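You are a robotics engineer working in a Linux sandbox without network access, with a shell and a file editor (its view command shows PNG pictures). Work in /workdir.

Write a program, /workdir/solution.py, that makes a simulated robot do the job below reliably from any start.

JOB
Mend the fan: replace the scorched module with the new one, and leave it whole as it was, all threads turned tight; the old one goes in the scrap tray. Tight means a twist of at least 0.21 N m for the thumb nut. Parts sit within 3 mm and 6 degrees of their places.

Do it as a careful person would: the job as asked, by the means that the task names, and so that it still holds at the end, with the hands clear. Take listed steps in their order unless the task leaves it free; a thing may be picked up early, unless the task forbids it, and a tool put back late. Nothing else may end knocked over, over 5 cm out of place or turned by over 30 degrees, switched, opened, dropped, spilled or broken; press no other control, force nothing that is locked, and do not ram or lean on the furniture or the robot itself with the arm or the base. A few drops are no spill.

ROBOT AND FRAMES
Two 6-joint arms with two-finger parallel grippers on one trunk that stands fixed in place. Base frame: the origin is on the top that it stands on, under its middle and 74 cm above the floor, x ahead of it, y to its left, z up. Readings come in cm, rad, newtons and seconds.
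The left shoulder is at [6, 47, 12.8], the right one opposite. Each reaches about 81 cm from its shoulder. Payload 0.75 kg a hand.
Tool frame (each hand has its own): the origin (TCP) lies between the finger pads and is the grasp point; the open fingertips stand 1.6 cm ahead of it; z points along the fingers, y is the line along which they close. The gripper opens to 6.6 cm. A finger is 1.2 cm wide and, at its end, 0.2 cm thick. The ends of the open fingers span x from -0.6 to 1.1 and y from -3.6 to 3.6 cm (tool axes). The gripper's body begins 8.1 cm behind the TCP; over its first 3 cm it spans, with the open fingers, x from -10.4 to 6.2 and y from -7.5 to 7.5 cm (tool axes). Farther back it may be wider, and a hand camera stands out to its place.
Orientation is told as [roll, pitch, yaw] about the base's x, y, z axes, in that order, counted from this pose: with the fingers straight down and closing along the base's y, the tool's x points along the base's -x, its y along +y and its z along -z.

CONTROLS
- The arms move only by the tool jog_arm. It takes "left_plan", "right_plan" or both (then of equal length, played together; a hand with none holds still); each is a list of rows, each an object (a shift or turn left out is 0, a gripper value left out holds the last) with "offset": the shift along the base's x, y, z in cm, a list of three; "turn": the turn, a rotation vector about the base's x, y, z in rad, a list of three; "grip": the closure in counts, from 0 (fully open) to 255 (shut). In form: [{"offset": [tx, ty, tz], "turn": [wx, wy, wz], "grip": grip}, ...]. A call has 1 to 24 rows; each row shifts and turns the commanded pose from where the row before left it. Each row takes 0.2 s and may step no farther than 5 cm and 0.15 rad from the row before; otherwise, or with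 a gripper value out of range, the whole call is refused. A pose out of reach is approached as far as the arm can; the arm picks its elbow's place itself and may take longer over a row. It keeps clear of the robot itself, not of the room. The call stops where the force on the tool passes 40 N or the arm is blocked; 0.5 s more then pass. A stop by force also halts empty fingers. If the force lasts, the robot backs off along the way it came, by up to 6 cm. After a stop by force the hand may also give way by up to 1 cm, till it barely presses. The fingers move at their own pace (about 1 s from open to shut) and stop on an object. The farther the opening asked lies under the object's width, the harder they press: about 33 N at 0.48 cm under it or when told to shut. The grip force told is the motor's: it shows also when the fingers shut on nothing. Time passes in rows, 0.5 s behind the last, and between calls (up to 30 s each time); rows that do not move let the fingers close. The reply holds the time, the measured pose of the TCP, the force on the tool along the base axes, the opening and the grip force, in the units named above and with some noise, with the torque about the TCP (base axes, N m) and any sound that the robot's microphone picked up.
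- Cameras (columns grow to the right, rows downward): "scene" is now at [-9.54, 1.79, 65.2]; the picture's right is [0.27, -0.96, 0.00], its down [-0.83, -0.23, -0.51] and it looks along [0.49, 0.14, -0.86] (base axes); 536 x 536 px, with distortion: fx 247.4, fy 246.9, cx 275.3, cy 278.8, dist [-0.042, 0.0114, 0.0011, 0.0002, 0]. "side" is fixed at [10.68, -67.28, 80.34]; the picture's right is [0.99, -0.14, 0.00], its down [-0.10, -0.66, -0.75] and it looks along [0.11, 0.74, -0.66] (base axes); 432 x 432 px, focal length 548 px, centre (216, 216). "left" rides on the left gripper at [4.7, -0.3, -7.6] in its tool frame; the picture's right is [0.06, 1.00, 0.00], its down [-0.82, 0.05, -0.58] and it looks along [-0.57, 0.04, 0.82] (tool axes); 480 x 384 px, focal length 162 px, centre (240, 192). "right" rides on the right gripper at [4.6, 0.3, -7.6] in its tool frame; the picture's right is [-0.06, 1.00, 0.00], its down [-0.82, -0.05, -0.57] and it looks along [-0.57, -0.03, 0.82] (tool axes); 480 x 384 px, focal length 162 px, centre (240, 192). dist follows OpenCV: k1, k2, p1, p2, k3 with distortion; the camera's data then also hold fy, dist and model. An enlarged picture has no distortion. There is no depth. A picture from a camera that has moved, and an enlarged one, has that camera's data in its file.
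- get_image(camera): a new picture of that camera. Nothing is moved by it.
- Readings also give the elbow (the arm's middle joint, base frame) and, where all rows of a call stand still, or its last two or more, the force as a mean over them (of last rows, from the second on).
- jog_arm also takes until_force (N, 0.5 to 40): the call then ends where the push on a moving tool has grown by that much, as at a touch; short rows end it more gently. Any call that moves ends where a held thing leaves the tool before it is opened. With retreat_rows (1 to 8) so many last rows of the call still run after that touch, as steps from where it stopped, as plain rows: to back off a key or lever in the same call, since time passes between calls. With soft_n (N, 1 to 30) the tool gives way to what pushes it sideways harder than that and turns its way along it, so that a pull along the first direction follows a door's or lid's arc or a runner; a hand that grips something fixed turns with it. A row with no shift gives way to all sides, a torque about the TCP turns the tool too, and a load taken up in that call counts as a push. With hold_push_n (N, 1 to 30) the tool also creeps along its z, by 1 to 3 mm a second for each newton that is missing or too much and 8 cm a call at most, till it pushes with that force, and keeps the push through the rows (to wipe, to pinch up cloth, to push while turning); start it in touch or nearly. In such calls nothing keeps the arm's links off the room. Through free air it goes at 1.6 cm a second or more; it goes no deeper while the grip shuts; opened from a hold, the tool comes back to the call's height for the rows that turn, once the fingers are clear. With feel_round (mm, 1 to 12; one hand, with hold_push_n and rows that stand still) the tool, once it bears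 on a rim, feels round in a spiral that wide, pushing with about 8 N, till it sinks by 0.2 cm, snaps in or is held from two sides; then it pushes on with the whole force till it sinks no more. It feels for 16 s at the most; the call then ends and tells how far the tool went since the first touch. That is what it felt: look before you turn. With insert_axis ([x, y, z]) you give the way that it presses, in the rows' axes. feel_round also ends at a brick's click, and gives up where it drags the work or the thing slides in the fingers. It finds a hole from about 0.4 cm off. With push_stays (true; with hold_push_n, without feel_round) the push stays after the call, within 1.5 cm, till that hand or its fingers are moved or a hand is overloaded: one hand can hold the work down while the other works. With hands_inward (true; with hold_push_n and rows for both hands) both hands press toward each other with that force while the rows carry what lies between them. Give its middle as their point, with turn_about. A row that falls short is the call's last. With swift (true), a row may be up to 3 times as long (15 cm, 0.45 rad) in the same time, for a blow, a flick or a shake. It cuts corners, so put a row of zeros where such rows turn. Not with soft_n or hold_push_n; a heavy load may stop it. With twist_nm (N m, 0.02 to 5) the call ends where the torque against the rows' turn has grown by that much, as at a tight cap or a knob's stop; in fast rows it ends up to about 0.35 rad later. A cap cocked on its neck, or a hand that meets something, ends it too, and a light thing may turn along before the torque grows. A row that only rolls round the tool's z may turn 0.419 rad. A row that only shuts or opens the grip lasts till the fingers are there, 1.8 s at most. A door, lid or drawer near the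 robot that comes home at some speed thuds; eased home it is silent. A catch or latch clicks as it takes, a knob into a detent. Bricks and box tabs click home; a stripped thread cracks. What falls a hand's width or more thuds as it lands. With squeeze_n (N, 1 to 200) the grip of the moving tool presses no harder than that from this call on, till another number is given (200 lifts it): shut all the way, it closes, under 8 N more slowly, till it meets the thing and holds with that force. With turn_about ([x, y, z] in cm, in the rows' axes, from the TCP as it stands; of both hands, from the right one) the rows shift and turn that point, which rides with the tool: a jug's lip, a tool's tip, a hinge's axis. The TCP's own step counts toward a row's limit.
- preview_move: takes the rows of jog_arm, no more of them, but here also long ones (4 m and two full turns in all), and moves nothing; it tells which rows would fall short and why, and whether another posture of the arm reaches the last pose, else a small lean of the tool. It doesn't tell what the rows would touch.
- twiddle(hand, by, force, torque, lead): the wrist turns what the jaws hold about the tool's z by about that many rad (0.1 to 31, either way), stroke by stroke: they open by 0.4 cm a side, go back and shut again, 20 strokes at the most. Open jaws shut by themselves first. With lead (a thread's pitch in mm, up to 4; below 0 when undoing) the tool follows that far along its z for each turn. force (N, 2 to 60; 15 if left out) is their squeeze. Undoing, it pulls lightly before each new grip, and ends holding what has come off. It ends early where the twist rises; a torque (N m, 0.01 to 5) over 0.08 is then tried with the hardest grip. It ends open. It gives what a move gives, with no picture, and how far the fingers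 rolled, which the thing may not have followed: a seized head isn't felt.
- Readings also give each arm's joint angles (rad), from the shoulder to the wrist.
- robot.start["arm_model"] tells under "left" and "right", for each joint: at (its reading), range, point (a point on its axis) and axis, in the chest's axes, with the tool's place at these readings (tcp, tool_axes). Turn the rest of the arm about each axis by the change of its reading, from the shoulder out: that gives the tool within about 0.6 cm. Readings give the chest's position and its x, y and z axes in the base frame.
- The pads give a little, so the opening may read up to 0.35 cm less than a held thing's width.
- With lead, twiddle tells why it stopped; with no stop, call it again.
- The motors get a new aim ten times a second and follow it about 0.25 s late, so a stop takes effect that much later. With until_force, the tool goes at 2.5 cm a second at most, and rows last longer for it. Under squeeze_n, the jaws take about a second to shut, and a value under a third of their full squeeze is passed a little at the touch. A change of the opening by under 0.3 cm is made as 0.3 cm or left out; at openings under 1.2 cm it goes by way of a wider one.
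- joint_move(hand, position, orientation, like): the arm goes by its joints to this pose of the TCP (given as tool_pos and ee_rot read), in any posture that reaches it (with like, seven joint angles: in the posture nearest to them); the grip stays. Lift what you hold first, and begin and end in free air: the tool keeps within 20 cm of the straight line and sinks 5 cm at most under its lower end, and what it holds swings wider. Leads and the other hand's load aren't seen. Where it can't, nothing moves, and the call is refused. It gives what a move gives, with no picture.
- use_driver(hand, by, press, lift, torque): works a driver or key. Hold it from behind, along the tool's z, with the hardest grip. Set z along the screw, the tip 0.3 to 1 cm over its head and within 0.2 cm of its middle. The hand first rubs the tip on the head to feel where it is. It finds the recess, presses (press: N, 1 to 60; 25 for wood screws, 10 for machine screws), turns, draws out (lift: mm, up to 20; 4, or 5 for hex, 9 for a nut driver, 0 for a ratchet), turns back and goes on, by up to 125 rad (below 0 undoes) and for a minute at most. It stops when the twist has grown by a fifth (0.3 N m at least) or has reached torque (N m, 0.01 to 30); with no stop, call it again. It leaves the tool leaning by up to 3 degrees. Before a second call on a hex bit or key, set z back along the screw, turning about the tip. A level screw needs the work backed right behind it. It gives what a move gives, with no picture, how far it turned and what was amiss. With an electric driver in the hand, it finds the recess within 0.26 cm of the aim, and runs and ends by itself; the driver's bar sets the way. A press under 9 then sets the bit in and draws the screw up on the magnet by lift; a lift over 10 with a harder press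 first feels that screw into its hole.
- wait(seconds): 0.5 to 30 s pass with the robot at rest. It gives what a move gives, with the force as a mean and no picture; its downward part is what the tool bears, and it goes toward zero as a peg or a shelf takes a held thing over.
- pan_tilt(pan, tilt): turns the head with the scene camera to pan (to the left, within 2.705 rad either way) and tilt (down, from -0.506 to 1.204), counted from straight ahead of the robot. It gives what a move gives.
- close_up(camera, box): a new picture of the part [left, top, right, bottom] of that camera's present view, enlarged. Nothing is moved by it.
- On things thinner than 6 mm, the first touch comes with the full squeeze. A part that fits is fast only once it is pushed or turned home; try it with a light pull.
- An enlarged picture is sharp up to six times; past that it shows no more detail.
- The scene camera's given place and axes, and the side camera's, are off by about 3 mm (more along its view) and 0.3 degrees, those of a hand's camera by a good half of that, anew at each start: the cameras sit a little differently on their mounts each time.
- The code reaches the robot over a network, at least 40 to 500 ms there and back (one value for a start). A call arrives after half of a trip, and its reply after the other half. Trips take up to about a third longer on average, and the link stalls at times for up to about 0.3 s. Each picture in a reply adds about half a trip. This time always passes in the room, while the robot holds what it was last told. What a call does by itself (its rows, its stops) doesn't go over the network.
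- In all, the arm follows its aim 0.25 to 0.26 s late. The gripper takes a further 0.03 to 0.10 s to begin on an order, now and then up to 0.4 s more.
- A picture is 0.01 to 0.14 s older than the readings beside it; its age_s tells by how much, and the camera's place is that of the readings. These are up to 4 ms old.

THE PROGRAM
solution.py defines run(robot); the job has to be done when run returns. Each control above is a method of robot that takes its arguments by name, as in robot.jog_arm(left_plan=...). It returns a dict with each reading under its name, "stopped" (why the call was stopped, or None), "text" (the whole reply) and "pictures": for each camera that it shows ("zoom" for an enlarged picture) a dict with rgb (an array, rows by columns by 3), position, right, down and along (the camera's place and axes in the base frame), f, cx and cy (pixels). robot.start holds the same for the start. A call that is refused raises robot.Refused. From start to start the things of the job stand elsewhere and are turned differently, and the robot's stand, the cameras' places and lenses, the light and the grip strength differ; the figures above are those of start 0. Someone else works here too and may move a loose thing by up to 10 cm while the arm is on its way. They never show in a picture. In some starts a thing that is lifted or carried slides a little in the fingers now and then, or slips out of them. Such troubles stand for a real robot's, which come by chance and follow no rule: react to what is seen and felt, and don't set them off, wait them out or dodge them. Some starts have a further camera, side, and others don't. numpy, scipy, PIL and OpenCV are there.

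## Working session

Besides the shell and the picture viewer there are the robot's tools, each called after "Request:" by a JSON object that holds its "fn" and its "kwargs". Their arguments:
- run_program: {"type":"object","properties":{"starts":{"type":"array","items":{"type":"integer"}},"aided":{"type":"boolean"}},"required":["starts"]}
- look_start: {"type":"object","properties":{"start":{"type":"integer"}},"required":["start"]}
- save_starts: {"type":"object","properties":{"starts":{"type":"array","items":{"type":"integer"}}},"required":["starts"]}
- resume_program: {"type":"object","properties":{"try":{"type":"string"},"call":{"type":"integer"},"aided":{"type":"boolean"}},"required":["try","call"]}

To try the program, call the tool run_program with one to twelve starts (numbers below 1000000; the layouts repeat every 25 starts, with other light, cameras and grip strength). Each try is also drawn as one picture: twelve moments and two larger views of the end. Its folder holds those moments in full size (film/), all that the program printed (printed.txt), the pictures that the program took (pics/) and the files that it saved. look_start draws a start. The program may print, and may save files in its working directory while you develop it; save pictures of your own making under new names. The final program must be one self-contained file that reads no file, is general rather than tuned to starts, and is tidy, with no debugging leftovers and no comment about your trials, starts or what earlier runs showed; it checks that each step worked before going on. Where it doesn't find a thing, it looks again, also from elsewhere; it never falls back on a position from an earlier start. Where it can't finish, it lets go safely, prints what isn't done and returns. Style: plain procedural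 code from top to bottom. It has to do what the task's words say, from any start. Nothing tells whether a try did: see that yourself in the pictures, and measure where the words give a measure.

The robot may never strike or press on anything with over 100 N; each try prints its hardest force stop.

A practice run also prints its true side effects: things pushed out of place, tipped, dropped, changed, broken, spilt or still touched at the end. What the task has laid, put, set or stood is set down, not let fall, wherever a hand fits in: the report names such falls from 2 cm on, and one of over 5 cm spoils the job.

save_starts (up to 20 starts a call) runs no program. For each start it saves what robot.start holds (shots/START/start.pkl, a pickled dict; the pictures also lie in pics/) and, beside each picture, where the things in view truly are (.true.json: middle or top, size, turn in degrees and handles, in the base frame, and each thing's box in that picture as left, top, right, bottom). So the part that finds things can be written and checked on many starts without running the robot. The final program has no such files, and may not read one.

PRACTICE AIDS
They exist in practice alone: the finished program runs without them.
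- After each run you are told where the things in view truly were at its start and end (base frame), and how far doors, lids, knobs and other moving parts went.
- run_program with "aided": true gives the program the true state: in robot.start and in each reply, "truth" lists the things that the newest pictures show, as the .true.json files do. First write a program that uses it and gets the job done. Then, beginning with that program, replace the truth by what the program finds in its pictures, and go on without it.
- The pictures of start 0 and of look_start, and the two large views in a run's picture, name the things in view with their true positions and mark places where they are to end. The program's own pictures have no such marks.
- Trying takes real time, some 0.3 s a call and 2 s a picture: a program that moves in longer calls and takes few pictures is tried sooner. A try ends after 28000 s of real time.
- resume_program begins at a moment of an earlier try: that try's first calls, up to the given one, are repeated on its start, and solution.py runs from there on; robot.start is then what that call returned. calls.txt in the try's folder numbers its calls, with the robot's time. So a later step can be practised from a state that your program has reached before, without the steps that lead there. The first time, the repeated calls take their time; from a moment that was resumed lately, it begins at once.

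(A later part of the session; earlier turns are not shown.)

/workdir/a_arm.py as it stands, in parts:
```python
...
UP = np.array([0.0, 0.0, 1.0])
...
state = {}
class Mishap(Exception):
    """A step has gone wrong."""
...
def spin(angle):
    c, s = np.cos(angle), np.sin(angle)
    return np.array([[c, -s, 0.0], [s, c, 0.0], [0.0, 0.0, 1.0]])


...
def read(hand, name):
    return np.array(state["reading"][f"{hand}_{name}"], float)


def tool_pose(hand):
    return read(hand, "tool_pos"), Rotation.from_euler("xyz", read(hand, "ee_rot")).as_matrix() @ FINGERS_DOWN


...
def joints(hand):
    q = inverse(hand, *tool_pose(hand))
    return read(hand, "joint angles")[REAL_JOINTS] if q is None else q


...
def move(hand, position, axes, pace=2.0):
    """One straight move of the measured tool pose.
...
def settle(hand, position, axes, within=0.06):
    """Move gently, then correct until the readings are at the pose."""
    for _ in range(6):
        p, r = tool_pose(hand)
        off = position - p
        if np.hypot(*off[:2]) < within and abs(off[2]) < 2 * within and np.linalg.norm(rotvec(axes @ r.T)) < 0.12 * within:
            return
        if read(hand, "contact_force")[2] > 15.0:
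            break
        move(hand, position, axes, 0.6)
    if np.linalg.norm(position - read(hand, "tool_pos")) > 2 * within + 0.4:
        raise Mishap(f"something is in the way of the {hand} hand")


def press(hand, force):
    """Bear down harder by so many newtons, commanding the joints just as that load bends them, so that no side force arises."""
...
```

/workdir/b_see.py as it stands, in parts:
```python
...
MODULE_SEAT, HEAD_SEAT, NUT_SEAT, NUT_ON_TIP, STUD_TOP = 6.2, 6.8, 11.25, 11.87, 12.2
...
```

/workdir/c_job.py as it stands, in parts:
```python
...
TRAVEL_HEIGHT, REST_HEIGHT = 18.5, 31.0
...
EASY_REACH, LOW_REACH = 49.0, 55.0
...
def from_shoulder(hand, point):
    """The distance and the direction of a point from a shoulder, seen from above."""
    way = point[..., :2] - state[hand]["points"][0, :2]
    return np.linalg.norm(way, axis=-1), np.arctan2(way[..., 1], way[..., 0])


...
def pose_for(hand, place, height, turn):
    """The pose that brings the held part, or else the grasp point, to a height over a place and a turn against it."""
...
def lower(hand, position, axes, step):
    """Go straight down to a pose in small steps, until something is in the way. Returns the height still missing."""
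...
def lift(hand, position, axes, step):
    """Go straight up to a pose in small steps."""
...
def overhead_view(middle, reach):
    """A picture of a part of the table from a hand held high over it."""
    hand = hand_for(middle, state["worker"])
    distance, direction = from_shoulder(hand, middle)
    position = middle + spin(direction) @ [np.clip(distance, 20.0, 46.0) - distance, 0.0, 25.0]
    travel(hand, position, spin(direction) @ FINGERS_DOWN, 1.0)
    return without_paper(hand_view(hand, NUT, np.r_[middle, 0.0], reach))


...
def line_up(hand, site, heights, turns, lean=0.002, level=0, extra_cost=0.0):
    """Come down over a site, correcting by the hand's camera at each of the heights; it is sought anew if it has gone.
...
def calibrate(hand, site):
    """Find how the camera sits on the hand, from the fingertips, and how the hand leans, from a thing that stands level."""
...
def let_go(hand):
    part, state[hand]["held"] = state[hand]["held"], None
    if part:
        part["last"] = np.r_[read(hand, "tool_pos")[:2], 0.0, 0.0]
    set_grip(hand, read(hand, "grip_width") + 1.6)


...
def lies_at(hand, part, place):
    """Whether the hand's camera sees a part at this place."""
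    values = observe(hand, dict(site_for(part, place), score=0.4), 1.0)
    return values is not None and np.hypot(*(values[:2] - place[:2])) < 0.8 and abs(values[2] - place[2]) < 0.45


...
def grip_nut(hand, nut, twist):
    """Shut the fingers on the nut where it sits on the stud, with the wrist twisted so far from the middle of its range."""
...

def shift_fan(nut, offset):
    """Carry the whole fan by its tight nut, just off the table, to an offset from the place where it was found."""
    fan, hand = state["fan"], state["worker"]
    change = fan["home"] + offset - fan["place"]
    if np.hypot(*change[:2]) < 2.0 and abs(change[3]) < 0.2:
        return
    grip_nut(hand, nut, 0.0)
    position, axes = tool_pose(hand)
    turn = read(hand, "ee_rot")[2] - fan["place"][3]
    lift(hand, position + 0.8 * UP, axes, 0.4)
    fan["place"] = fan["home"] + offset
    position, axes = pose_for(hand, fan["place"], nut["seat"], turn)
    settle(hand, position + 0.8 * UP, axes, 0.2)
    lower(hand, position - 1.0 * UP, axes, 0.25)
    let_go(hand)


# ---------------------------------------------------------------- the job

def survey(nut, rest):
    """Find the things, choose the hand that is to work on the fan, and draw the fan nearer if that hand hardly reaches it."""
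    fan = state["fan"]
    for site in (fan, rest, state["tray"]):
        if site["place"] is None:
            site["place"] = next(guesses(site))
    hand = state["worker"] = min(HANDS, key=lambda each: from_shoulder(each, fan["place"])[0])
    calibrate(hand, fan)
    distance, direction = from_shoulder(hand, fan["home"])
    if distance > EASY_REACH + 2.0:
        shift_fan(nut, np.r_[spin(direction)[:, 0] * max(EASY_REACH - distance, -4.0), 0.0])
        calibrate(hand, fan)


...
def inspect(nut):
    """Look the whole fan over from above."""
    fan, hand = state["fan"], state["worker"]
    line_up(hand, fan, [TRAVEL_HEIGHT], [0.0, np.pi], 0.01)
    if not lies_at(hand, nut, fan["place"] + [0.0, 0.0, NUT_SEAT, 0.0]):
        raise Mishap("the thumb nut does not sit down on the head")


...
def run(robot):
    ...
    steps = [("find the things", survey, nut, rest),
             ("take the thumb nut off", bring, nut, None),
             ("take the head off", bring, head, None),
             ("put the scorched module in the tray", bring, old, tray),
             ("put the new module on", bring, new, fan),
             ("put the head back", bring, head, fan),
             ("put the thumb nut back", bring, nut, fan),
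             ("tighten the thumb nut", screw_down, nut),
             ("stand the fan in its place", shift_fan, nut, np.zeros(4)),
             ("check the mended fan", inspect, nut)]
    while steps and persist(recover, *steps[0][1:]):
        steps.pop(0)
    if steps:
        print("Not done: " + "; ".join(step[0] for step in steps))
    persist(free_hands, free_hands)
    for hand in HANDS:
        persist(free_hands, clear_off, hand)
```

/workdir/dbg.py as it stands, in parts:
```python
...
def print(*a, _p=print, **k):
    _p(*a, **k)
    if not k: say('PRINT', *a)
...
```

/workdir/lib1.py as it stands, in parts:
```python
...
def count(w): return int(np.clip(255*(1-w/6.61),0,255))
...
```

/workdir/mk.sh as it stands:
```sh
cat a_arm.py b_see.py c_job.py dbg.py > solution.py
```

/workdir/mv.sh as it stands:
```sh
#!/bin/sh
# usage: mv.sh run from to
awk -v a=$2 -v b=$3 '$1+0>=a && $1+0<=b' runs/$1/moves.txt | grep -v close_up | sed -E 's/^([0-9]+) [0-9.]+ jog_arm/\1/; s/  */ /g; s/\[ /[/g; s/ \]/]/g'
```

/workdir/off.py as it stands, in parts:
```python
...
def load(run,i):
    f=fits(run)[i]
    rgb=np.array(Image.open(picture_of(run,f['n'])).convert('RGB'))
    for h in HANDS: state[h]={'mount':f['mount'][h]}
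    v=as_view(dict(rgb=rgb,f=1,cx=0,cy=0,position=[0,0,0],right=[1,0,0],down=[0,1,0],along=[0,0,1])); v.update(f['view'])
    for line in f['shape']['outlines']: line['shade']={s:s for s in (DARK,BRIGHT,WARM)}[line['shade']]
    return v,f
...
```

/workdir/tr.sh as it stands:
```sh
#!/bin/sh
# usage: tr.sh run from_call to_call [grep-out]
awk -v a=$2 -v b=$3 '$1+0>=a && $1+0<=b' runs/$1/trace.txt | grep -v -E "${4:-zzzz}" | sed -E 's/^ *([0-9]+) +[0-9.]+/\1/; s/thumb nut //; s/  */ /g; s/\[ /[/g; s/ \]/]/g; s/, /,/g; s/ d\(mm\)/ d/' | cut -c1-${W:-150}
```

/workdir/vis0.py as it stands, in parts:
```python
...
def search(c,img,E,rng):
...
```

```bash
cd /workdir && ./mv.sh 026_start4 94 112; echo; ./mv.sh 020_start4 72 87; python - <<'E'
import pickle,numpy as np
np.set_printoptions(precision=2,suppress=True)
for j in pickle.load(open('runs/026_start4/joints.pkl','rb')):
    if j['n'] in (24,30,56,64,100,109,110): print(j['n'],j['q'])
E
```

```text
95 1 d [0.2 -0.09 -0.04] p [33.01 -0.16 13.33] q6 0.0 F [-7.7 -14.3 -2.5] Tz 0.02 w 4.61
96 1 d [-0.01 -0.06 -0.57] p [33.1 -0.21 12.99] q6 0.003 F [-4.4 -6.6 0.7] Tz 0.01 w 4.61
97 1 d [-0.19 0.08 1.28] p [32.98 -0.16 13.] q6 0.003 F [4.2 6.3 -0.2] Tz -0.02 w 4.61
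98 1 d [0.03 0. 0.18] p [33.2 -0.24 13.] q6 0.0 F [7.6 13.7 0.7] Tz -0.01 w 4.61
99 1 d [-0.25 0.19 0.54] p [32.99 -0.05 13.54] q6 0.002 F [0. -1.2 -4.5] Tz 0.0 w 4.61
100 1 d [0.14 -0.21 -0.78] p [33.05 -0.17 12.9] q6 0.002 F [9.5 16.6 2.7] Tz 0.0 w 4.61
101 1 d [0 0 0] p [33.02 -0.25 12.68] q6 0.002 F [8. 17.4 3.9] Tz -0.01 w 2.94
102 1 d [0.04 0.07 -0.28] p [32.95 -0.37 12.76] q6 0.005 F [-7.9 -15.3 -4.6] Tz 0.04 w 2.94
103 1 d [0.05 0.09 0.4] p [33.02 -0.26 13.27] q6 -0.002 F [-6. -10.9 -8.5] Tz -0.01 w 2.94
104 1 d [-0.06 -0.1 0.89] p [33.05 -0.22 13.11] q6 -0.002 F [9.2 16.3 -3.7] Tz 0.03 w 2.94
105 1 d [-0.09 0.03 0.79] p [32.96 -0.29 13.23] q6 0.005 F [-0.1 0.9 -12.5] Tz 0.02 w 2.94
106 1 d [0.03 -0.01 -0.16] p [32.9 -0.13 13.24] q6 0.0 F [9.9 17.4 -4.7] Tz 0.0 w 2.94
107 1 d [0.14 -0.34 0.24] p [33.08 -0.36 13.05] q6 0.003 F [13.5 24.6 -5.] Tz 0.03 w 2.94
108 1 d [-0.09 0.32 0.83] p [33.01 -0.31 13.04] q6 0.0 F [12.3 21.2 -8.6] Tz -0.03 w 2.94
109 1 d [0. 0.05 0.82] p [33.09 -0.13 13.77] q6 0.0 F [7.5 12.7 -13.] Tz 0.0 w 2.94
110 14 d [-1.73 -3.25 -0.36] p [32.97 -0.43 12.73] q6 0.0 F [-9.3 -15.8 -11.2] Tz 0.04 w 2.94
111 1 d [0 0 0] p [29.98 43.34 31.47] q6 0.15 F [0.5 0.6 1.2] Tz 0.04 w 6.59
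112 1 d [-0.05 -0.08 -0.67] p [33. -0.41 12.73] q6 0.0 F [4.8 7.4 3.7] Tz 0.01 w 2.94

72 1 d [0.06 0.6 0.51] p [32.97 -0.11 13.6] q6 0.002 F [-5.9 -12.1 -2.4] Tz -0.01 w 4.61
73 1 d [0 0 0] p [33.1 -0.05 13.63] q6 0.0 F [-4.1 -5. 0.] Tz -0.01 w 2.96
74 1 d [-0.09 -0.16 0.33] p [33.03 -0.18 13.63] q6 0.0 F [-7.2 -10.3 -5.4] Tz 0.04 w 2.96
75 1 d [0.14 0.04 0.4] p [32.98 -0.21 13.64] q6 0.002 F [-9.9 -16.5 -7.2] Tz 0.03 w 2.96
76 1 d [0.1 0.13 0.4] p [33.05 -0.02 13.92] q6 0.0 F [-6.7 -12.4 -8.2] Tz 0.01 w 2.96
77 1 d [0.06 -0.18 1.09] p [33.11 0.08 13.88] q6 -0.002 F [9.4 17.6 -3.5] Tz -0.02 w 2.96
78 1 d [-0.1 -0.29 0.39] p [33.01 -0.17 13.62] q6 0.0 F [12.9 22.4 -5.8] Tz 0.03 w 2.96
79 1 d [0.19 0.04 0.82] p [33.19 -0.25 14.34] q6 0.003 F [1.1 3. -11.8] Tz 0.07 w 2.96
80 16 d [-2.01 -2.85 -0.8] p [31.47 -3.14 14.02] q6 -0.003 F [11.7 19.6 -5.3] Tz 0.03 w 2.96
81 1 d [-0.35 -0.43 -0.09] p [31.11 -3.53 13.94] q6 -0.002 F [10.6 19.8 -5.9] Tz -0.02 w 2.96
82 1 d [0. -0.05 -0.25] p [31.09 -3.57 13.97] q6 -0.003 F [7.6 14.4 -6.2] Tz -0.03 w 2.96
83 1 d [0.05 0.05 -1.27] p [31.09 -3.65 13.65] q6 -0.002 F [6.5 10.3 -0.7] Tz 0.04 w 2.96
84 1 d [-0.1 0.12 -0.25] p [31.02 -3.6 13.64] q6 -0.002 F [2.7 4.6 -2.8] Tz -0.01 w 2.96
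85 1 d [0.2 -0.05 -0.25] p [31.01 -3.57 13.62] q6 0.002 F [3.3 4.5 1.6] Tz 0.05 w 2.94
86 1 d [0. 0. 0.47] p [30.98 -3.7 13.79] q6 0.002 F [-6.2 -11.6 -9.5] Tz 0.01 w 2.94
87 1 d [0 0 0] p [30.99 -3.84 13.74] q6 0.002 F [-4.8 -9.2 -3.7] Tz 0.0 w 4.54
24 [1.04 0.78 0.53 0.   1.83 0.35]
30 [1.04 0.78 0.54 0.   1.82 0.34]
64 [ 1.05  0.77  0.61 -0.02  1.79 -2.28]
100 [ 1.05  0.73  0.79 -0.02  1.64  0.  ]
109 [ 1.05  0.73  0.76 -0.02  1.66 -0.  ]
110 [ 1.05  0.73  0.8  -0.02  1.64  0.  ]
```

```bash
cd /workdir && cat > ed.py <<'E'
def sub(fn, pairs):
    s=open(fn).read()
    for a,b in pairs:
        assert s.count(a)==1,(fn,s.count(a),a[:70])
        s=s.replace(a,b)
    open(fn,'w').write(s)
def between(fn,a,b,new):
    s=open(fn).read(); i=s.index(a); j=s.index(b,i)
    open(fn,'w').write(s[:i]+new+s[j:])
E
python - <<'E'
from ed import *
sub('a_arm.py',[('''        if read(hand, "contact_force")[2] > 15.0:
            break
        move(hand, position, axes, 0.6)
    if np.linalg.norm(position - read(hand, "tool_pos")) > 2 * within + 0.4:
        raise Mishap(f"something is in the way of the {hand} hand")
''','''        move(hand, position, axes, 0.6)
        if read(hand, "contact_force")[2] > 15.0:
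            raise Mishap(f"something is in the way of the {hand} hand")
    if np.linalg.norm(position - read(hand, "tool_pos")) > within + 1.0:
        raise Mishap(f"the {hand} hand does not get to {np.round(position, 1)}")
''')])
between('c_job.py','def shift_fan(','# ---------------------------------------------------------------- the job','''def shift_fan(nut):
    """Carry the whole fan by its tight nut, just off the table, to the place where it was found or a little nearer to the arm."""
    fan, hand = state["fan"], state["worker"]
    distance, direction = from_shoulder(hand, fan["home"])
    goal = fan["home"] + np.r_[spin(direction)[:, 0] * np.clip(EASY_REACH - distance, -3.8, 0.0), 0.0]
    grip_nut(hand, nut, 0.0)
    position, axes = tool_pose(hand)
    turn = read(hand, "ee_rot")[2] - fan["place"][3]
    lift(hand, position + 0.8 * UP, axes, 0.4)
    position, axes = pose_for(hand, goal, nut["seat"], turn)
    move(hand, position + 0.8 * UP, axes, 0.12)
    fan["place"] = goal
    settle(hand, position + 0.8 * UP, axes, 0.2)
    lower(hand, position - 1.0 * UP, axes, 0.25)
    let_go(hand)


''')
sub('c_job.py',[('''    distance, direction = from_shoulder(hand, fan["home"])
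    if distance > EASY_REACH + 2.0:
        shift_fan(nut, np.r_[spin(direction)[:, 0] * max(EASY_REACH - distance, -4.0), 0.0])
        calibrate(hand, fan)
''','''    if from_shoulder(hand, fan["place"])[0] > EASY_REACH + 2.5:
        shift_fan(nut)
        calibrate(hand, fan)
'''),
('''    """Look the whole fan over from above."""
    fan, hand = state["fan"], state["worker"]
    line_up(hand, fan, [TRAVEL_HEIGHT], [0.0, np.pi], 0.01)
    if not lies_at(hand, nut, fan["place"] + [0.0, 0.0, NUT_SEAT, 0.0]):
        raise Mishap("the thumb nut does not sit down on the head")
''','''    """Look the whole fan over from above, and stand it back in its place if the work has drawn it away."""
    fan, hand = state["fan"], state["worker"]
    for _ in range(3):
        line_up(hand, fan, [TRAVEL_HEIGHT], [0.0, np.pi], 0.01)
        if not lies_at(hand, nut, fan["place"] + [0.0, 0.0, NUT_SEAT, 0.0]):
            raise Mishap("the thumb nut does not sit down on the head")
        away = fan["place"] - fan["home"]
        if np.hypot(*away[:2]) < 4.3 and abs(away[3]) < 0.3:
            return
        shift_fan(nut)
    raise Mishap("the fan does not stand in its place")
'''),
('''             ("stand the fan in its place", shift_fan, nut, np.zeros(4)),
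''','')])
E
sh mk.sh
cat > tg.sh <<'E'
#!/bin/sh
for r in "$@"; do echo -n "$r: "; W=200 ./tr.sh $r 0 9000 'fit#|lift' | grep -E "step -0.035|< tighten" | sed -E 's/step -0.035 //; s/=\[[^]]*\]//g' | awk '{printf "%s | ", $0} END {print ""}' | sed -E 's/q6 [-0-9.]+ //g; s/ z [0-9.]+//g; s/ foot\/[-0-9.]+//g; s/ nut\/[-0-9.]+//g; s/(^|\| )[0-9]+ Tz/|/g; s/ Fz ([0-9]+)\.[0-9]/(\1)/g; s/\| //g'; done
E
chmod +x tg.sh; ./tg.sh 026_start0 026_start28 026_start1 026_start20 026_start7;  n=$(grep -E "PRINT" runs/026_start7/trace.txt | head -1 | awk '{print $1}'); W=200 ./tr.sh 026_start7 $((n-14)) $((n+75)) 'lift|lower'
```

```text
026_start0: 0.21(15) 0.13(14) 0.18(16) 0.15(11) 0.3(15) 0.31(16) 0.39(15) 0.4(15) 0.37(14) 712 < tighten True 
026_start28: 0.15(18) 0.07(16) 0.08(14) 0.16(13) 0.19(15) 0.27(15) 0.22(17) 0.3(16) 0.36(14) 0.32(13) 0.38(13) 0.41(13) 0.41(13) 744 < tighten True 
026_start1: 0.0(15) 0.17(12) 0.26(14) 0.28(14) 0.32(15) 0.36(14) 0.34(14) 0.37(12) 0.42(15) 0.45(15) 710 < tighten True 
026_start20: 0.24(13) 0.28(15) 0.17(15) 0.16(13) 0.18(12) 0.1(13) 0.16(11) 0.35(15) 0.39(16) 0.44(16) 710 < tighten True 
026_start7: 0.23(14) 0.32(18) 0.22(17) 0.25(16) 0.25(15) 0.36(15) 0.29(13) 0.39(18) 0.31(16) 0.33(15) 0.38(13) 0.34(12) 0.41(16) 0.43(16) 788 < tighten True 
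238 < grasp fan head w 5.34 tcp [22.73 7.46 10.92] F [-0.9 2.1 2.2] Tz -0.01 foot=[22.8,7.7,6.1]/-164.0 nut=[5.1,23.4,0.8]/-37.0
247 STOP jog_arm stopped in row 1 (left hand): the held thing left the tool; the commanded pose is now the measured one
247 PRINT Trouble: stopped in row 1 (left hand): the held thing left the tool; the commanded pose is now the measured one
247 > recover
257 fit#20 2 at [22.69 7.66 6.87] d [-0.19 1.22 -0.92] dyaw -1.1 tilt [0.01 -0.01] sc 0.85 sh 0.74
257 < recover foot=[22.8,7.8,6.1]/-165.0 head=[22.3,9.5,9.0]/-164.0 nut=[5.1,23.4,0.8]/-37.0 new=[9.3,12.3,1.7]/-145.0 sco=[22.8,7.8,6.5]/-164.0
262 < free_spot [-3.16 17.76 0. -1.87]
262 > take fan head
266 fit#21 3 at [22.7 7.62 0.1] d [-0.09 0.88 -0.64] dyaw -0.3 tilt [0.09 -0.17] sc 0.86 sh 0.77
270 fit#22 3 at [22.66 7.6 0.13] d [-0.38 -0.26 0.34] dyaw -0.3 tilt [0.23 -0.24] sc 0.97 sh 0.88
272 fit#23 3 at [22.65 7.61 0.16] d [-0.16 0.13 0.27] dyaw 0.5 tilt [0.35 -0.11] sc 0.84 sh 0.67
279 < grasp fan head w 5.34 tcp [22.64 7.66 10.97] F [4.7 -12.4 1.3] Tz 0.03 foot=[22.8,7.8,6.1]/-165.0 nut=[5.1,23.4,0.8]/-37.0
293 < take foot=[22.7,7.8,6.1]/-165.0 head=[22.3,9.4,15.3]/-164.0 nut=[5.1,23.4,0.8]/-37.0 new=[9.3,12.3,1.7]/-145.0 sco=[22.8,7.7,6.5]/-164.0
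293 > set_down
297 fit#24 2 at [0.06 0. -4.01] d [0.58 0.03 -0.04] dyaw 0.3 tilt [0. 0.13] sc 0.95 sh 1.00
312 fit#25 2 at [-3.21 17.71 0.17] d [-0.52 -0.52 -0.12] dyaw -0.3 tilt [0. -0.] sc 0.97 sh 1.00
312 < lies_at True
312 < set_down foot=[22.7,7.8,6.1]/-165.0 head=[-4.6,18.4,2.2]/-102.0 nut=[5.1,23.4,0.8]/-37.0 new=[9.3,12.3,1.7]/-145.0 sco=[22.8,7.7,6.5]/-164.0
312 > take scorched module
317 fit#26 2 at [22.66 7.43 0.17] d [0.17 -1.84 0.11] dyaw -0.2 tilt [-0.37 -0.13] sc 0.89 sh 0.91
319 fit#27 2 at [22.68 7.46 0.22] d [0.11 0.33 0.48] dyaw -0.1 tilt [-0.44 -0.17] sc 0.93 sh 0.95
```

View /workdir/runs/026_start1/film.png

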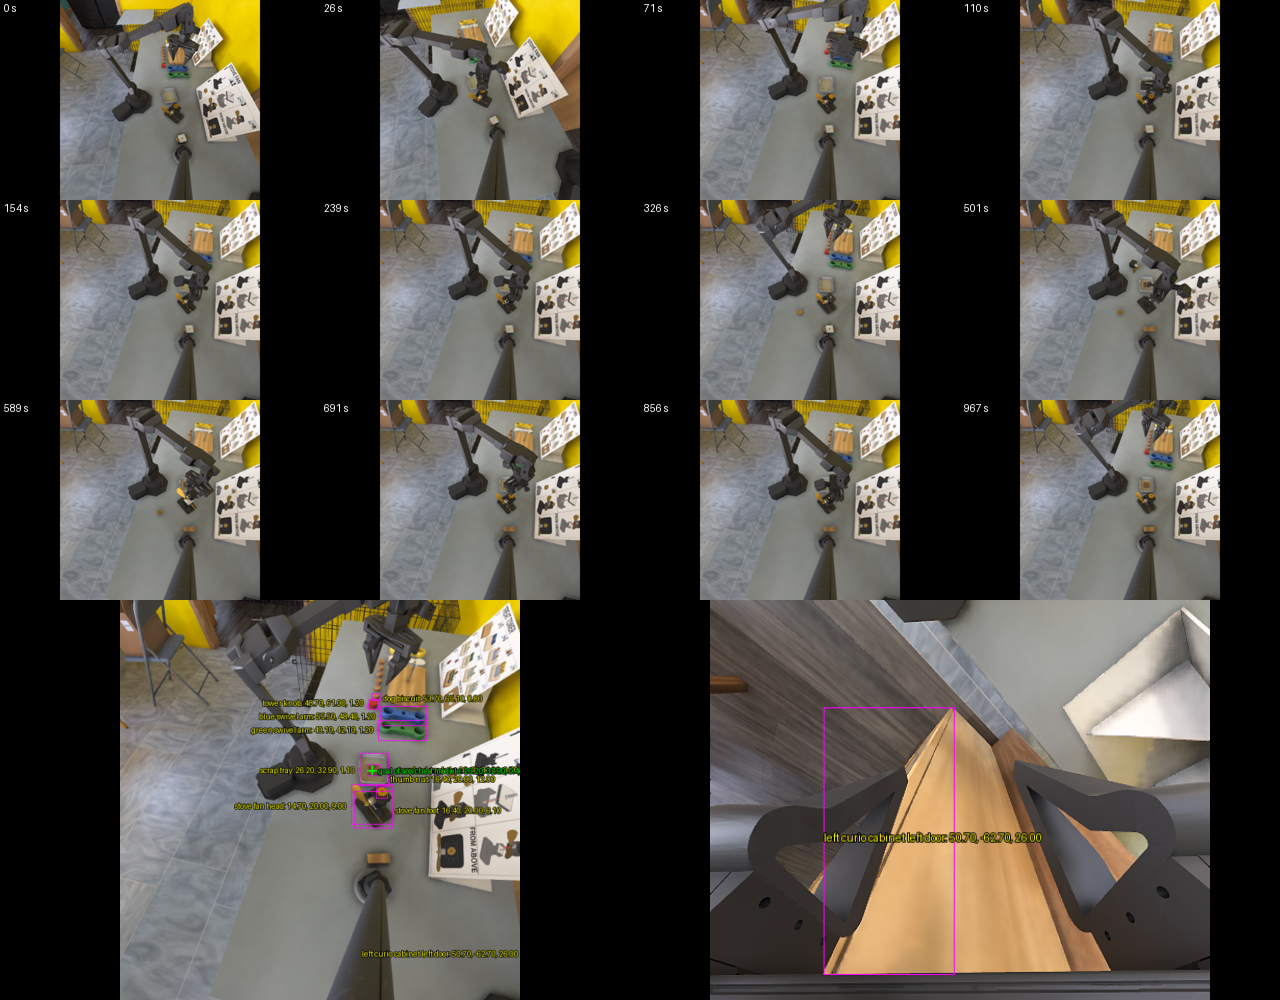

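```bash
cd /workdir && python - <<'E'
from ed import *
sub('c_job.py',[('[np.clip(distance, 20.0, 46.0) - distance, 0.0, 25.0]','[np.clip(distance, 22.0, 42.0) - distance, 0.0, REST_HEIGHT]')])
E
sh mk.sh
cat > sm.py <<'E'
import sys,re,glob,numpy as np
for run in sorted(glob.glob(f'runs/{sys.argv[1]}_start*'),key=lambda r:int(r.split('start')[1])):
    L=open(run+'/trace.txt').read().split('\n')
    tz=[float(re.search(r'Tz (\S+)',l)[1]) for l in L if 'step -0.035' in l][-3:]
    sh=[float(l.split()[-1]) for l in L if 'fit#' in l]
    F=max(float(re.search(r'F \[(.*?)\]',l)[1].split()[2]) for l in open(run+'/moves.txt'))
    print(run[5:],'tz %.2f'%np.mean(tz or [0]),'Fmax',F,'guess',sum('guess' in l for l in L),'short',sum('SHORT' in l for l in L),'low fits',sum(s<.6 for s in sh),'grasps',sum('< grasp' in l for l in L),'lowers',sum('< lower' in l for l in L),[l.split()[0] for l in L if 'PRINT' in l])
E
python sm.py 026
```

```text
026_start0 tz 0.39 Fmax 18.0 guess 3 short 0 low fits 0 grasps 22 lowers 17 []
026_start1 tz 0.41 Fmax 20.9 guess 3 short 0 low fits 0 grasps 22 lowers 17 []
026_start4 tz 0.00 Fmax 10.1 guess 3 short 0 low fits 0 grasps 2 lowers 2 ['30', '44', '110', '138', '157', '220', '220']
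026_start7 tz 0.39 Fmax 18.8 guess 3 short 0 low fits 0 grasps 23 lowers 18 ['247']
026_start20 tz 0.39 Fmax 16.8 guess 3 short 0 low fits 0 grasps 22 lowers 17 []
026_start28 tz 0.40 Fmax 21.1 guess 3 short 0 low fits 0 grasps 22 lowers 17 []
```

Request:
{"fn": "run_program", "kwargs": {"starts": [4,1002,1005,1006,1008,1009,1010,1012,1014,1015], "aided": true}}

```text
start 4: the program ran to its end; ended at 1423 s after 1200 calls; force stops 0; side effects: none; picture: runs/027_start4/film.png
truly, at the start (base frame, cm): stove fan foot middle [32.8, 0.0, 6.1], turned -140.0 degrees; new module middle [32.2, -13.6, 1.7], turned -92.0 degrees; stove fan head middle [31.7, 1.3, 9.0], turned -140.0 degrees; thumb nut middle [32.8, 0.0, 12.0], turned -140.0 degrees; scorched module middle [32.8, 0.0, 6.5], turned -140.0 degrees; scrap top [28.5, 23.5, 0.4], turned -83.0 degrees; module rest middle [32.2, -13.6, 0.7], turned -92.0 degrees; scrap tray middle [28.5, 23.5, 1.1], turned -83.0 degrees; stove fan leaflet middle [60.5, 13.9, 13.3], turned -92.0 degrees; green swivel arm middle [35.0, 44.5, 1.2], turned 0.0 degrees
truly, at the end (base frame, cm): stove fan foot middle [31.0, -3.5, 6.1], turned -140.0 degrees; new module middle [31.0, -3.4, 6.5], turned 40.0 degrees; stove fan head middle [29.9, -2.2, 9.0], turned -140.0 degrees; thumb nut middle [31.0, -3.5, 12.0], turned -35.0 degrees; scorched module middle [28.2, 23.1, 0.7], turned -173.0 degrees; scrap top [28.5, 23.5, 0.4], turned -83.0 degrees; green swivel arm middle [35.0, 44.5, 1.2], turned 0.0 degrees; blue swivel arm middle [35.0, 53.5, 1.2], turned 0.0 degrees; tower knob middle [21.3, 57.6, 1.2], turned -90.0 degrees; scrap tray middle [28.5, 23.5, 1.1], turned -83.0 degrees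; dog biscuit middle [21.9, 64.0, 0.8], turned -90.0 degrees; module rest middle [32.3, -13.5, 0.7], turned -92.0 degrees; treat tower board middle [35.5, 75.0, 6.4], turned -90.0 degrees

start 1002: the program ran to its end; ended at 1120 s after 817 calls; force stops 0; side effects: none; picture: runs/027_start1002/film.png
truly, at the start (base frame, cm): stove fan foot middle [22.1, 18.0, 6.1], turned 157.0 degrees; new module middle [10.0, 7.8, 1.7], turned -150.0 degrees; stove fan head middle [22.8, 19.6, 9.0], turned 157.0 degrees; thumb nut middle [22.1, 18.0, 12.0], turned 157.0 degrees; scorched module middle [22.1, 18.0, 6.5], turned 157.0 degrees; scrap top [28.2, 35.2, 0.4], turned -108.0 degrees; left curio cabinet left door middle [50.7, -62.7, 26.0], turned to 0.0 degrees (shut 0.0, open 100.0); scrap tray middle [28.2, 35.2, 1.1], turned -108.0 degrees; green swivel arm middle [49.1, 42.1, 1.2], turned -45.0 degrees; blue swivel arm middle [55.5, 48.4, 1.2], turned -45.0 degrees; tower knob middle [48.7, 61.0, 1.2], turned -135.0 degrees
truly, at the end (base frame, cm): stove fan foot middle [21.5, 18.6, 6.1], turned 154.0 degrees; new module middle [21.5, 18.6, 6.5], turned -116.0 degrees; stove fan head middle [22.2, 20.2, 9.0], turned 154.0 degrees; thumb nut middle [21.5, 18.6, 12.0], turned -39.0 degrees; scorched module middle [28.3, 35.2, 0.7], turned 162.0 degrees; scrap top [28.2, 35.2, 0.4], turned -108.0 degrees; left curio cabinet left door middle [50.7, -62.7, 26.0], turned to 0.0 degrees (shut 0.0, open 100.0); scrap tray middle [28.2, 35.2, 1.1], turned -108.0 degrees; green swivel arm middle [49.1, 42.1, 1.2], turned -45.0 degrees; tower knob middle [48.7, 61.0, 1.2], turned -135.0 degrees; blue swivel arm middle [55.5, 48.4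, 1.2], turned -45.0 degrees; dog biscuit middle [53.7, 65.1, 0.8], turned -135.0 degrees
truly, parts that move: left curio cabinet left door turns from 0 (shut) to 100 (open) degrees: 0 at the start, 0 to 0 on the way, 0 at the end
Trouble: the fan head does not lie where it was put
Trouble: stopped in row 5 (left hand): the held thing left the tool; the commanded pose is now the measured one

start 1005: the program ran to its end; ended at 1103 s after 801 calls; force stops 0; side effects: none; picture: runs/027_start1005/film.png
truly, at the start (base frame, cm): stove fan foot middle [18.0, 7.6, 6.1], turned -136.0 degrees; new module middle [5.6, 8.8, 1.7], turned -150.0 degrees; stove fan head middle [16.8, 8.9, 9.0], turned -136.0 degrees; thumb nut middle [18.0, 7.6, 12.0], turned -136.0 degrees; scorched module middle [18.0, 7.6, 6.5], turned -136.0 degrees; scrap top [11.7, 27.8, 0.4], turned -163.0 degrees; left curio cabinet left door middle [43.6, -69.8, 26.0], turned to 0.0 degrees (shut 0.0, open 100.0); green swivel arm middle [42.1, 35.0, 1.2], turned -45.0 degrees; scrap tray middle [11.7, 27.8, 1.1], turned -163.0 degrees; blue swivel arm middle [48.4, 41.4, 1.2], turned -45.0 degrees; tower knob middle [41.6, 54.0, 1.2], turned -135.0 degrees; stove fan leaflet middle [35.0, -2.3, 13.3], turned -131.0 degrees
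truly, at the end (base frame, cm): stove fan foot middle [18.0, 8.2, 6.1], turned -140.0 degrees; new module middle [18.1, 8.2, 6.5], turned 40.0 degrees; stove fan head middle [17.0, 9.5, 9.0], turned -140.0 degrees; thumb nut middle [18.0, 8.2, 12.0], turned 26.0 degrees; scorched module middle [11.9, 27.8, 0.7], turned -73.0 degrees; scrap top [11.6, 27.8, 0.4], turned -163.0 degrees; left curio cabinet left door middle [43.6, -69.8, 26.0], turned to 0.0 degrees (shut 0.0, open 100.0); green swivel arm middle [42.1, 35.0, 1.2], turned -45.0 degrees; tower knob middle [41.6, 54.0, 1.2], turned -135.0 degrees; blue swivel arm middle [48.4, 41.4, 1.2], turned -45.0 degrees; dog biscuit middle [46.6, 58.1, 0.8], turned -135.0 degrees; scrap tray middle [11.6, 27.8, 1.1], turned -163.0 degrees
truly, parts that move: left curio cabinet left door turns from 0 (shut) to 100 (open) degrees: 0 at the start, 0 to 0 on the way, 0 at the end

start 1006: the program ran to its end; ended at 874 s after 771 calls; force stops 0; side effects: none; picture: runs/027_start1006/film.png
truly, at the start (base frame, cm): stove fan foot middle [28.4, 11.3, 6.1], turned -118.0 degrees; new module middle [14.3, 11.0, 1.7], turned -147.0 degrees; stove fan head middle [26.9, 12.1, 9.0], turned -118.0 degrees; thumb nut middle [28.4, 11.3, 12.0], turned -118.0 degrees; scorched module middle [28.4, 11.3, 6.5], turned -118.0 degrees; scrap top [29.9, 35.4, 0.4], turned -106.0 degrees; scrap tray middle [29.9, 35.4, 1.1], turned -106.0 degrees; left curio cabinet left door middle [50.7, -62.7, 26.0], turned to 0.0 degrees (shut 0.0, open 100.0); green swivel arm middle [49.1, 42.1, 1.2], turned -45.0 degrees; blue swivel arm middle [55.5, 48.4, 1.2], turned -45.0 degrees; module rest middle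 [14.3, 11.0, 0.7], turned -147.0 degrees; stove fan leaflet middle [42.8, -0.8, 13.3], turned -136.0 degrees; tower knob middle [48.7, 61.0, 1.2], turned -135.0 degrees
truly, at the end (base frame, cm): stove fan foot middle [28.2, 11.7, 6.1], turned -125.0 degrees; new module middle [28.1, 11.8, 6.5], turned 146.0 degrees; stove fan head middle [26.7, 12.7, 9.0], turned -124.0 degrees; thumb nut middle [28.2, 11.7, 12.0], turned 45.0 degrees; scorched module middle [30.0, 34.7, 0.7], turned -16.0 degrees; scrap top [29.8, 34.8, 0.4], turned -106.0 degrees; left curio cabinet left door middle [50.7, -62.7, 26.0], turned to 0.0 degrees (shut 0.0, open 100.0); scrap tray middle [29.8, 34.8, 1.1], turned -106.0 degrees; green swivel arm middle [49.1, 42.1, 1.2], turned -45.0 degrees; tower knob middle [48.7, 61.0, 1.2], turned -135.0 degrees; blue swivel arm middle [55.5, 48.4, 1.2], turned -45.0 degrees; dog biscuit middle [53.7, 65.1, 0.8], turned -135.0 degrees
truly, parts that move: left curio cabinet left door turns from 0 (shut) to 100 (open) degrees: 0 at the start, 0 to 0 on the way, 0 at the end

start 1008: the program ran to its end; ended at 1141 s after 813 calls; force stops 0; side effects: none; picture: runs/027_start1008/film.png
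truly, at the start (base frame, cm): stove fan foot middle [22.6, 15.4, 6.1], turned -132.0 degrees; new module middle [5.6, 10.9, 1.7], turned -144.0 degrees; stove fan head middle [21.3, 16.6, 9.0], turned -132.0 degrees; thumb nut middle [22.6, 15.4, 12.0], turned -132.0 degrees; scorched module middle [22.6, 15.4, 6.5], turned -132.0 degrees; scrap top [36.4, 27.6, 0.4], turned -174.0 degrees; left curio cabinet left door middle [50.7, -62.7, 26.0], turned to 0.0 degrees (shut 0.0, open 100.0); scrap tray middle [36.4, 27.6, 1.1], turned -174.0 degrees; green swivel arm middle [49.1, 42.1, 1.2], turned -45.0 degrees; blue swivel arm middle [55.5, 48.4, 1.2], turned -45.0 degrees; tower knob middle [48.7, 61.0, 1.2], turned -135.0 degrees; stove fan leaflet middle [24.1, -9.0, 13.3], turned -136.0 degrees; dog biscuit middle [53.7, 65.1, 0.8], turned -135.0 degrees
truly, at the end (base frame, cm): stove fan foot middle [22.3, 15.6, 6.1], turned -133.0 degrees; new module middle [22.3, 15.6, 6.5], turned 137.0 degrees; stove fan head middle [32.2, 42.8, 4.0], turned -122.0 degrees; thumb nut middle [-1.5, 20.2, 0.8], turned -16.0 degrees; scorched module middle [36.7, 24.3, 0.7], turned -88.0 degrees; scrap top [36.8, 24.5, 0.4], turned -175.0 degrees; left curio cabinet left door middle [50.7, -62.7, 26.0], turned to 0.0 degrees (shut 0.0, open 100.0); green swivel arm middle [49.1, 42.1, 1.2], turned -45.0 degrees; scrap tray middle [36.8, 24.5, 1.1], turned -175.0 degrees; tower knob middle [48.7, 61.0, 1.2], turned -135.0 degrees; blue swivel arm middle [55.5, 48.4, 1.2], turned -45.0 degrees; stove fan leaflet middle [24.1, -9.0, 13.3], turned -136.0 degrees; dog biscuit middle [53.7, 65.1, 0.8], turned -135.0 degrees
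truly, parts that move: left curio cabinet left door turns from 0 (shut) to 100 (open) degrees: 0 at the start, 0 to 0 on the way, 0 at the end
Trouble: stopped in row 8 (left hand): the held thing left the tool; the commanded pose is now the measured one
Trouble: the fingers have missed the fan head
Trouble: the hand does not come into line with the fan head
Trouble: the hand does not come into line with the fan head
Trouble: the hand does not come into line with the fan head
Trouble: the hand does not come into line with the fan head
Trouble: the hand does not come into line with the fan head
Not done: put the head back; put the thumb nut back; tighten the thumb nut; check the mended fan

start 1009: the program ran to its end; ended at 1214 s after 922 calls; force stops 0; side effects: none; picture: runs/027_start1009/film.png
truly, at the start (base frame, cm): stove fan foot middle [25.6, 9.6, 6.1], turned -148.0 degrees; new module middle [7.6, 11.1, 1.7], turned -158.0 degrees; stove fan head middle [24.7, 11.1, 9.0], turned -148.0 degrees; thumb nut middle [25.6, 9.6, 12.0], turned -148.0 degrees; scrap top [20.3, 28.9, 0.4], turned -118.0 degrees; green swivel arm middle [49.1, 42.1, 1.2], turned -45.0 degrees; left curio cabinet left door middle [50.7, -62.7, 26.0], turned to 0.0 degrees (shut 0.0, open 100.0); blue swivel arm middle [55.5, 48.4, 1.2], turned -45.0 degrees; tower knob middle [48.7, 61.0, 1.2], turned -135.0 degrees; scrap tray middle [20.3, 28.9, 1.1], turned -118.0 degrees; dog biscuit middle [53.7, 65.1, 0.8], turned -135.0 degrees; model car middle [55.5, -52.7, 9.0], turned 120.0 degrees; stove fan leaflet middle [36.3, -7.8, 13.3], turned -133.0 degrees
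truly, at the end (base frame, cm): stove fan foot middle [24.3, 10.2, 6.1], turned -153.0 degrees; new module middle [24.4, 10.2, 6.5], turned 117.0 degrees; stove fan head middle [23.5, 11.8, 9.0], turned -153.0 degrees; thumb nut middle [24.3, 10.2, 12.0], turned -16.0 degrees; scorched module middle [20.2, 28.2, 0.7], turned -28.0 degrees; scrap top [20.1, 28.2, 0.4], turned -118.0 degrees; left curio cabinet left door middle [50.7, -62.7, 26.0], turned to 0.0 degrees (shut 0.0, open 100.0); scrap tray middle [20.1, 28.2, 1.1], turned -118.0 degrees; green swivel arm middle [49.1, 42.1, 1.2], turned -45.0 degrees; model car middle [55.5, -52.7, 9.0], turned 120.0 degrees; tower knob middle [48.7, 61.0, 1.2], turned -135.0 degrees; blue swivel arm middle [55.5, 48.4, 1.2], turned -45.0 degrees; stove fan leaflet middle [36.3, -7.8, 13.3], turned -133.0 degrees; dog biscuit middle [53.7, 65.1, 0.8], turned -135.0 degrees
truly, parts that move: left curio cabinet left door turns from 0 (shut) to 100 (open) degrees: 0 at the start, 0 to 0 on the way, 0 at the end

start 1010: the program ran to its end; ended at 1048 s after 848 calls; force stops 0; side effects: none; picture: runs/027_start1010/film.png
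truly, at the start (base frame, cm): stove fan foot middle [23.8, 13.4, 6.1], turned -144.0 degrees; new module middle [1.1, 11.6, 1.7], turned -144.0 degrees; stove fan head middle [22.8, 14.8, 9.0], turned -144.0 degrees; thumb nut middle [23.8, 13.4, 12.0], turned -144.0 degrees; scrap top [10.9, 23.4, 0.4], turned 71.0 degrees; left curio cabinet left door middle [50.7, -62.7, 26.0], turned to 0.0 degrees (shut 0.0, open 100.0); green swivel arm middle [49.1, 42.1, 1.2], turned -45.0 degrees; blue swivel arm middle [55.5, 48.4, 1.2], turned -45.0 degrees; tower knob middle [48.7, 61.0, 1.2], turned -135.0 degrees; model truck middle [55.5, -52.7, 56.4], turned -65.0 degrees; model car middle [55.5, -52.7, 9.0], turned 120.0 degrees; left cabinet fifth shelf left car front wheel middle [58.0, -58.0, 54.4], turned to -0.0 degrees (shut 0.0, open 360.0); dog biscuit middle [53.7, 65.1, 0.8], turned -135.0 degrees; left cabinet fifth shelf left car hood middle [58.2, -58.4, 56.1], turned to -0.0 degrees (shut 0.0, open 55.0); scrap tray middle [10.9, 23.4, 1.1], turned 71.0 degrees
truly, at the end (base frame, cm): stove fan foot middle [23.5, 14.8, 6.1], turned -146.0 degrees; new module middle [23.6, 14.8, 6.5], turned -147.0 degrees; stove fan head middle [22.6, 16.2, 9.0], turned -147.0 degrees; thumb nut middle [23.5, 14.8, 12.0], turned -26.0 degrees; scorched module middle [10.8, 23.1, 0.7], turned -19.0 degrees; scrap top [10.9, 23.4, 0.4], turned 71.0 degrees; left curio cabinet left door middle [50.7, -62.7, 26.0], turned to 0.0 degrees (shut 0.0, open 100.0); green swivel arm middle [49.1, 42.1, 1.2], turned -45.0 degrees; model truck middle [55.5, -52.7, 56.4], turned -65.0 degrees; model car middle [55.5, -52.7, 9.0], turned 120.0 degrees; tower knob middle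 [48.7, 61.0, 1.2], turned -135.0 degrees; blue swivel arm middle [55.5, 48.4, 1.2], turned -45.0 degrees; left cabinet fifth shelf left car front wheel middle [58.0, -58.0, 54.4], turned to -0.0 degrees (shut 0.0, open 360.0); left cabinet fifth shelf left car hood middle [58.2, -58.4, 56.1], turned to -0.0 degrees (shut 0.0, open 55.0); scrap tray middle [10.9, 23.4, 1.1], turned 71.0 degrees; dog biscuit middle [53.7, 65.1, 0.8], turned -135.0 degrees
truly, parts that move: left curio cabinet left door turns from 0 (shut) to 100 (open) degrees: 0 at the start, 0 to 0 on the way, 0 at the end; left cabinet fifth shelf left car front wheel turns from 0 (shut) to 360 (open) degrees: -0 at the start, -0 to -0 on the way, -0 at the end; left cabinet fifth shelf left car hood turns from 0 (shut) to 55 (open) degrees: -0 at the start, -0 to -0 on the way, -0 at the end
Trouble: stopped in row 6 (left hand): the held thing left the tool; the commanded pose is now the measured one
Trouble: the thumb nut does not sit down on the head
Trouble: the thumb nut does not sit down on the head
Trouble: the thumb nut does not sit down on the head

start 1012: the program ran to its end; ended at 888 s after 776 calls; force stops 0; side effects: none; picture: runs/027_start1012/film.png
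truly, at the start (base frame, cm): stove fan foot middle [27.7, 14.7, 6.1], turned -88.0 degrees; new module middle [10.2, 6.2, 1.7], turned -131.0 degrees; stove fan head middle [26.0, 14.7, 9.0], turned -88.0 degrees; thumb nut middle [27.7, 14.7, 12.0], turned -88.0 degrees; scorched module middle [27.7, 14.7, 6.5], turned -88.0 degrees; scrap top [12.1, 28.2, 0.4], turned -165.0 degrees; left curio cabinet left door middle [50.7, -62.7, 26.0], turned to 0.0 degrees (shut 0.0, open 100.0); green swivel arm middle [49.1, 42.1, 1.2], turned -45.0 degrees; scrap tray middle [12.1, 28.2, 1.1], turned -165.0 degrees; blue swivel arm middle [55.5, 48.4, 1.2], turned -45.0 degrees; tower knob middle [48.7, 61.0, 1.2], turned -135.0 degrees; stove fan leaflet middle [39.4, -1.4, 13.3], turned -134.0 degrees
truly, at the end (base frame, cm): stove fan foot middle [27.3, 15.4, 6.1], turned -93.0 degrees; new module middle [27.3, 15.4, 6.5], turned 176.0 degrees; stove fan head middle [25.7, 15.5, 9.0], turned -93.0 degrees; thumb nut middle [27.3, 15.4, 12.0], turned 23.0 degrees; scorched module middle [12.0, 27.9, 0.7], turned -75.0 degrees; scrap top [12.1, 28.2, 0.4], turned -165.0 degrees; left curio cabinet left door middle [50.7, -62.7, 26.0], turned to 0.0 degrees (shut 0.0, open 100.0); green swivel arm middle [49.1, 42.1, 1.2], turned -45.0 degrees; scrap tray middle [12.1, 28.2, 1.1], turned -165.0 degrees; tower knob middle [48.7, 61.0, 1.2], turned -135.0 degrees; blue swivel arm middle [55.5, 48.4, 1.2], turned -45.0 degrees; dog biscuit middle [53.7, 65.1, 0.8], turned -135.0 degrees
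truly, parts that move: left curio cabinet left door turns from 0 (shut) to 100 (open) degrees: 0 at the start, 0 to 0 on the way, 0 at the end

start 1014: the program ran to its end; ended at 880 s after 721 calls; force stops 0; side effects: none; picture: runs/027_start1014/film.png
truly, at the start (base frame, cm): stove fan foot middle [19.8, 16.3, 6.1], turned -107.0 degrees; new module middle [7.2, 6.9, 1.7], turned -125.0 degrees; stove fan head middle [18.1, 16.8, 9.0], turned -107.0 degrees; thumb nut middle [19.8, 16.3, 12.0], turned -107.0 degrees; scrap top [25.1, 35.0, 0.4], turned -158.0 degrees; scrap tray middle [25.1, 35.0, 1.1], turned -158.0 degrees; green swivel arm middle [49.1, 42.1, 1.2], turned -45.0 degrees; left curio cabinet left door middle [50.7, -62.7, 26.0], turned to 0.0 degrees (shut 0.0, open 100.0); blue swivel arm middle [55.5, 48.4, 1.2], turned -45.0 degrees; tower knob middle [48.7, 61.0, 1.2], turned -135.0 degrees; dog biscuit middle [53.7, 65.1, 0.8], turned -135.0 degrees; stove fan leaflet middle [29.6, -5.9, 13.3], turned -146.0 degrees
truly, at the end (base frame, cm): stove fan foot middle [19.5, 16.4, 6.1], turned -109.0 degrees; new module middle [19.5, 16.5, 6.5], turned 71.0 degrees; stove fan head middle [17.8, 17.0, 9.0], turned -109.0 degrees; thumb nut middle [19.5, 16.4, 12.0], turned 2.0 degrees; scorched module middle [25.6, 34.9, 0.7], turned -68.0 degrees; scrap top [25.2, 34.9, 0.4], turned -158.0 degrees; left curio cabinet left door middle [50.7, -62.7, 26.0], turned to 0.0 degrees (shut 0.0, open 100.0); scrap tray middle [25.2, 34.9, 1.1], turned -158.0 degrees; green swivel arm middle [49.1, 42.1, 1.2], turned -45.0 degrees; tower knob middle [48.7, 61.0, 1.2], turned -135.0 degrees; blue swivel arm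 middle [55.5, 48.4, 1.2], turned -45.0 degrees; stove fan leaflet middle [29.6, -5.9, 13.3], turned -146.0 degrees; dog biscuit middle [53.7, 65.1, 0.8], turned -135.0 degrees
truly, parts that move: left curio cabinet left door turns from 0 (shut) to 100 (open) degrees: 0 at the start, 0 to 0 on the way, 0 at the end

start 1015: the program ran to its end; ended at 977 s after 767 calls; force stops 0; side effects: none; picture: runs/027_start1015/film.png
truly, at the start (base frame, cm): stove fan foot middle [23.4, 9.4, 6.1], turned 174.0 degrees; new module middle [8.9, 4.3, 1.7], turned -168.0 degrees; stove fan head middle [23.6, 11.2, 9.0], turned 174.0 degrees; thumb nut middle [23.4, 9.4, 12.0], turned 174.0 degrees; scrap top [23.1, 33.1, 0.4], turned -132.0 degrees; scrap tray middle [23.1, 33.1, 1.1], turned -132.0 degrees; left curio cabinet left door middle [50.7, -62.7, 26.0], turned to 0.0 degrees (shut 0.0, open 100.0); green swivel arm middle [49.1, 42.1, 1.2], turned -45.0 degrees; blue swivel arm middle [55.5, 48.4, 1.2], turned -45.0 degrees; tower knob middle [48.7, 61.0, 1.2], turned -135.0 degrees; stove fan leaflet middle [33.2, -9.4, 13.3], turned -139.0 degrees; dog biscuit middle [53.7, 65.1, 0.8], turned -135.0 degrees
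truly, at the end (base frame, cm): stove fan foot middle [22.9, 10.8, 6.1], turned 173.0 degrees; new module middle [22.9, 10.8, 6.5], turned 173.0 degrees; stove fan head middle [23.1, 12.5, 9.0], turned 173.0 degrees; thumb nut middle [22.9, 10.8, 12.0], turned -77.0 degrees; scorched module middle [22.9, 32.7, 0.7], turned 139.0 degrees; scrap top [22.8, 32.5, 0.4], turned -132.0 degrees; left curio cabinet left door middle [50.7, -62.7, 26.0], turned to 0.0 degrees (shut 0.0, open 100.0); scrap tray middle [22.8, 32.5, 1.1], turned -132.0 degrees; green swivel arm middle [49.1, 42.1, 1.2], turned -45.0 degrees; tower knob middle [48.7, 61.0, 1.2], turned -135.0 degrees; blue swivel arm middle [55.5, 48.4, 1.2], turned -45.0 degrees; stove fan leaflet middle [33.2, -9.4, 13.3], turned -139.0 degrees; dog biscuit middle [53.7, 65.1, 0.8], turned -135.0 degrees
truly, parts that move: left curio cabinet left door turns from 0 (shut) to 100 (open) degrees: 0 at the start, 0 to 0 on the way, 0 at the end
```

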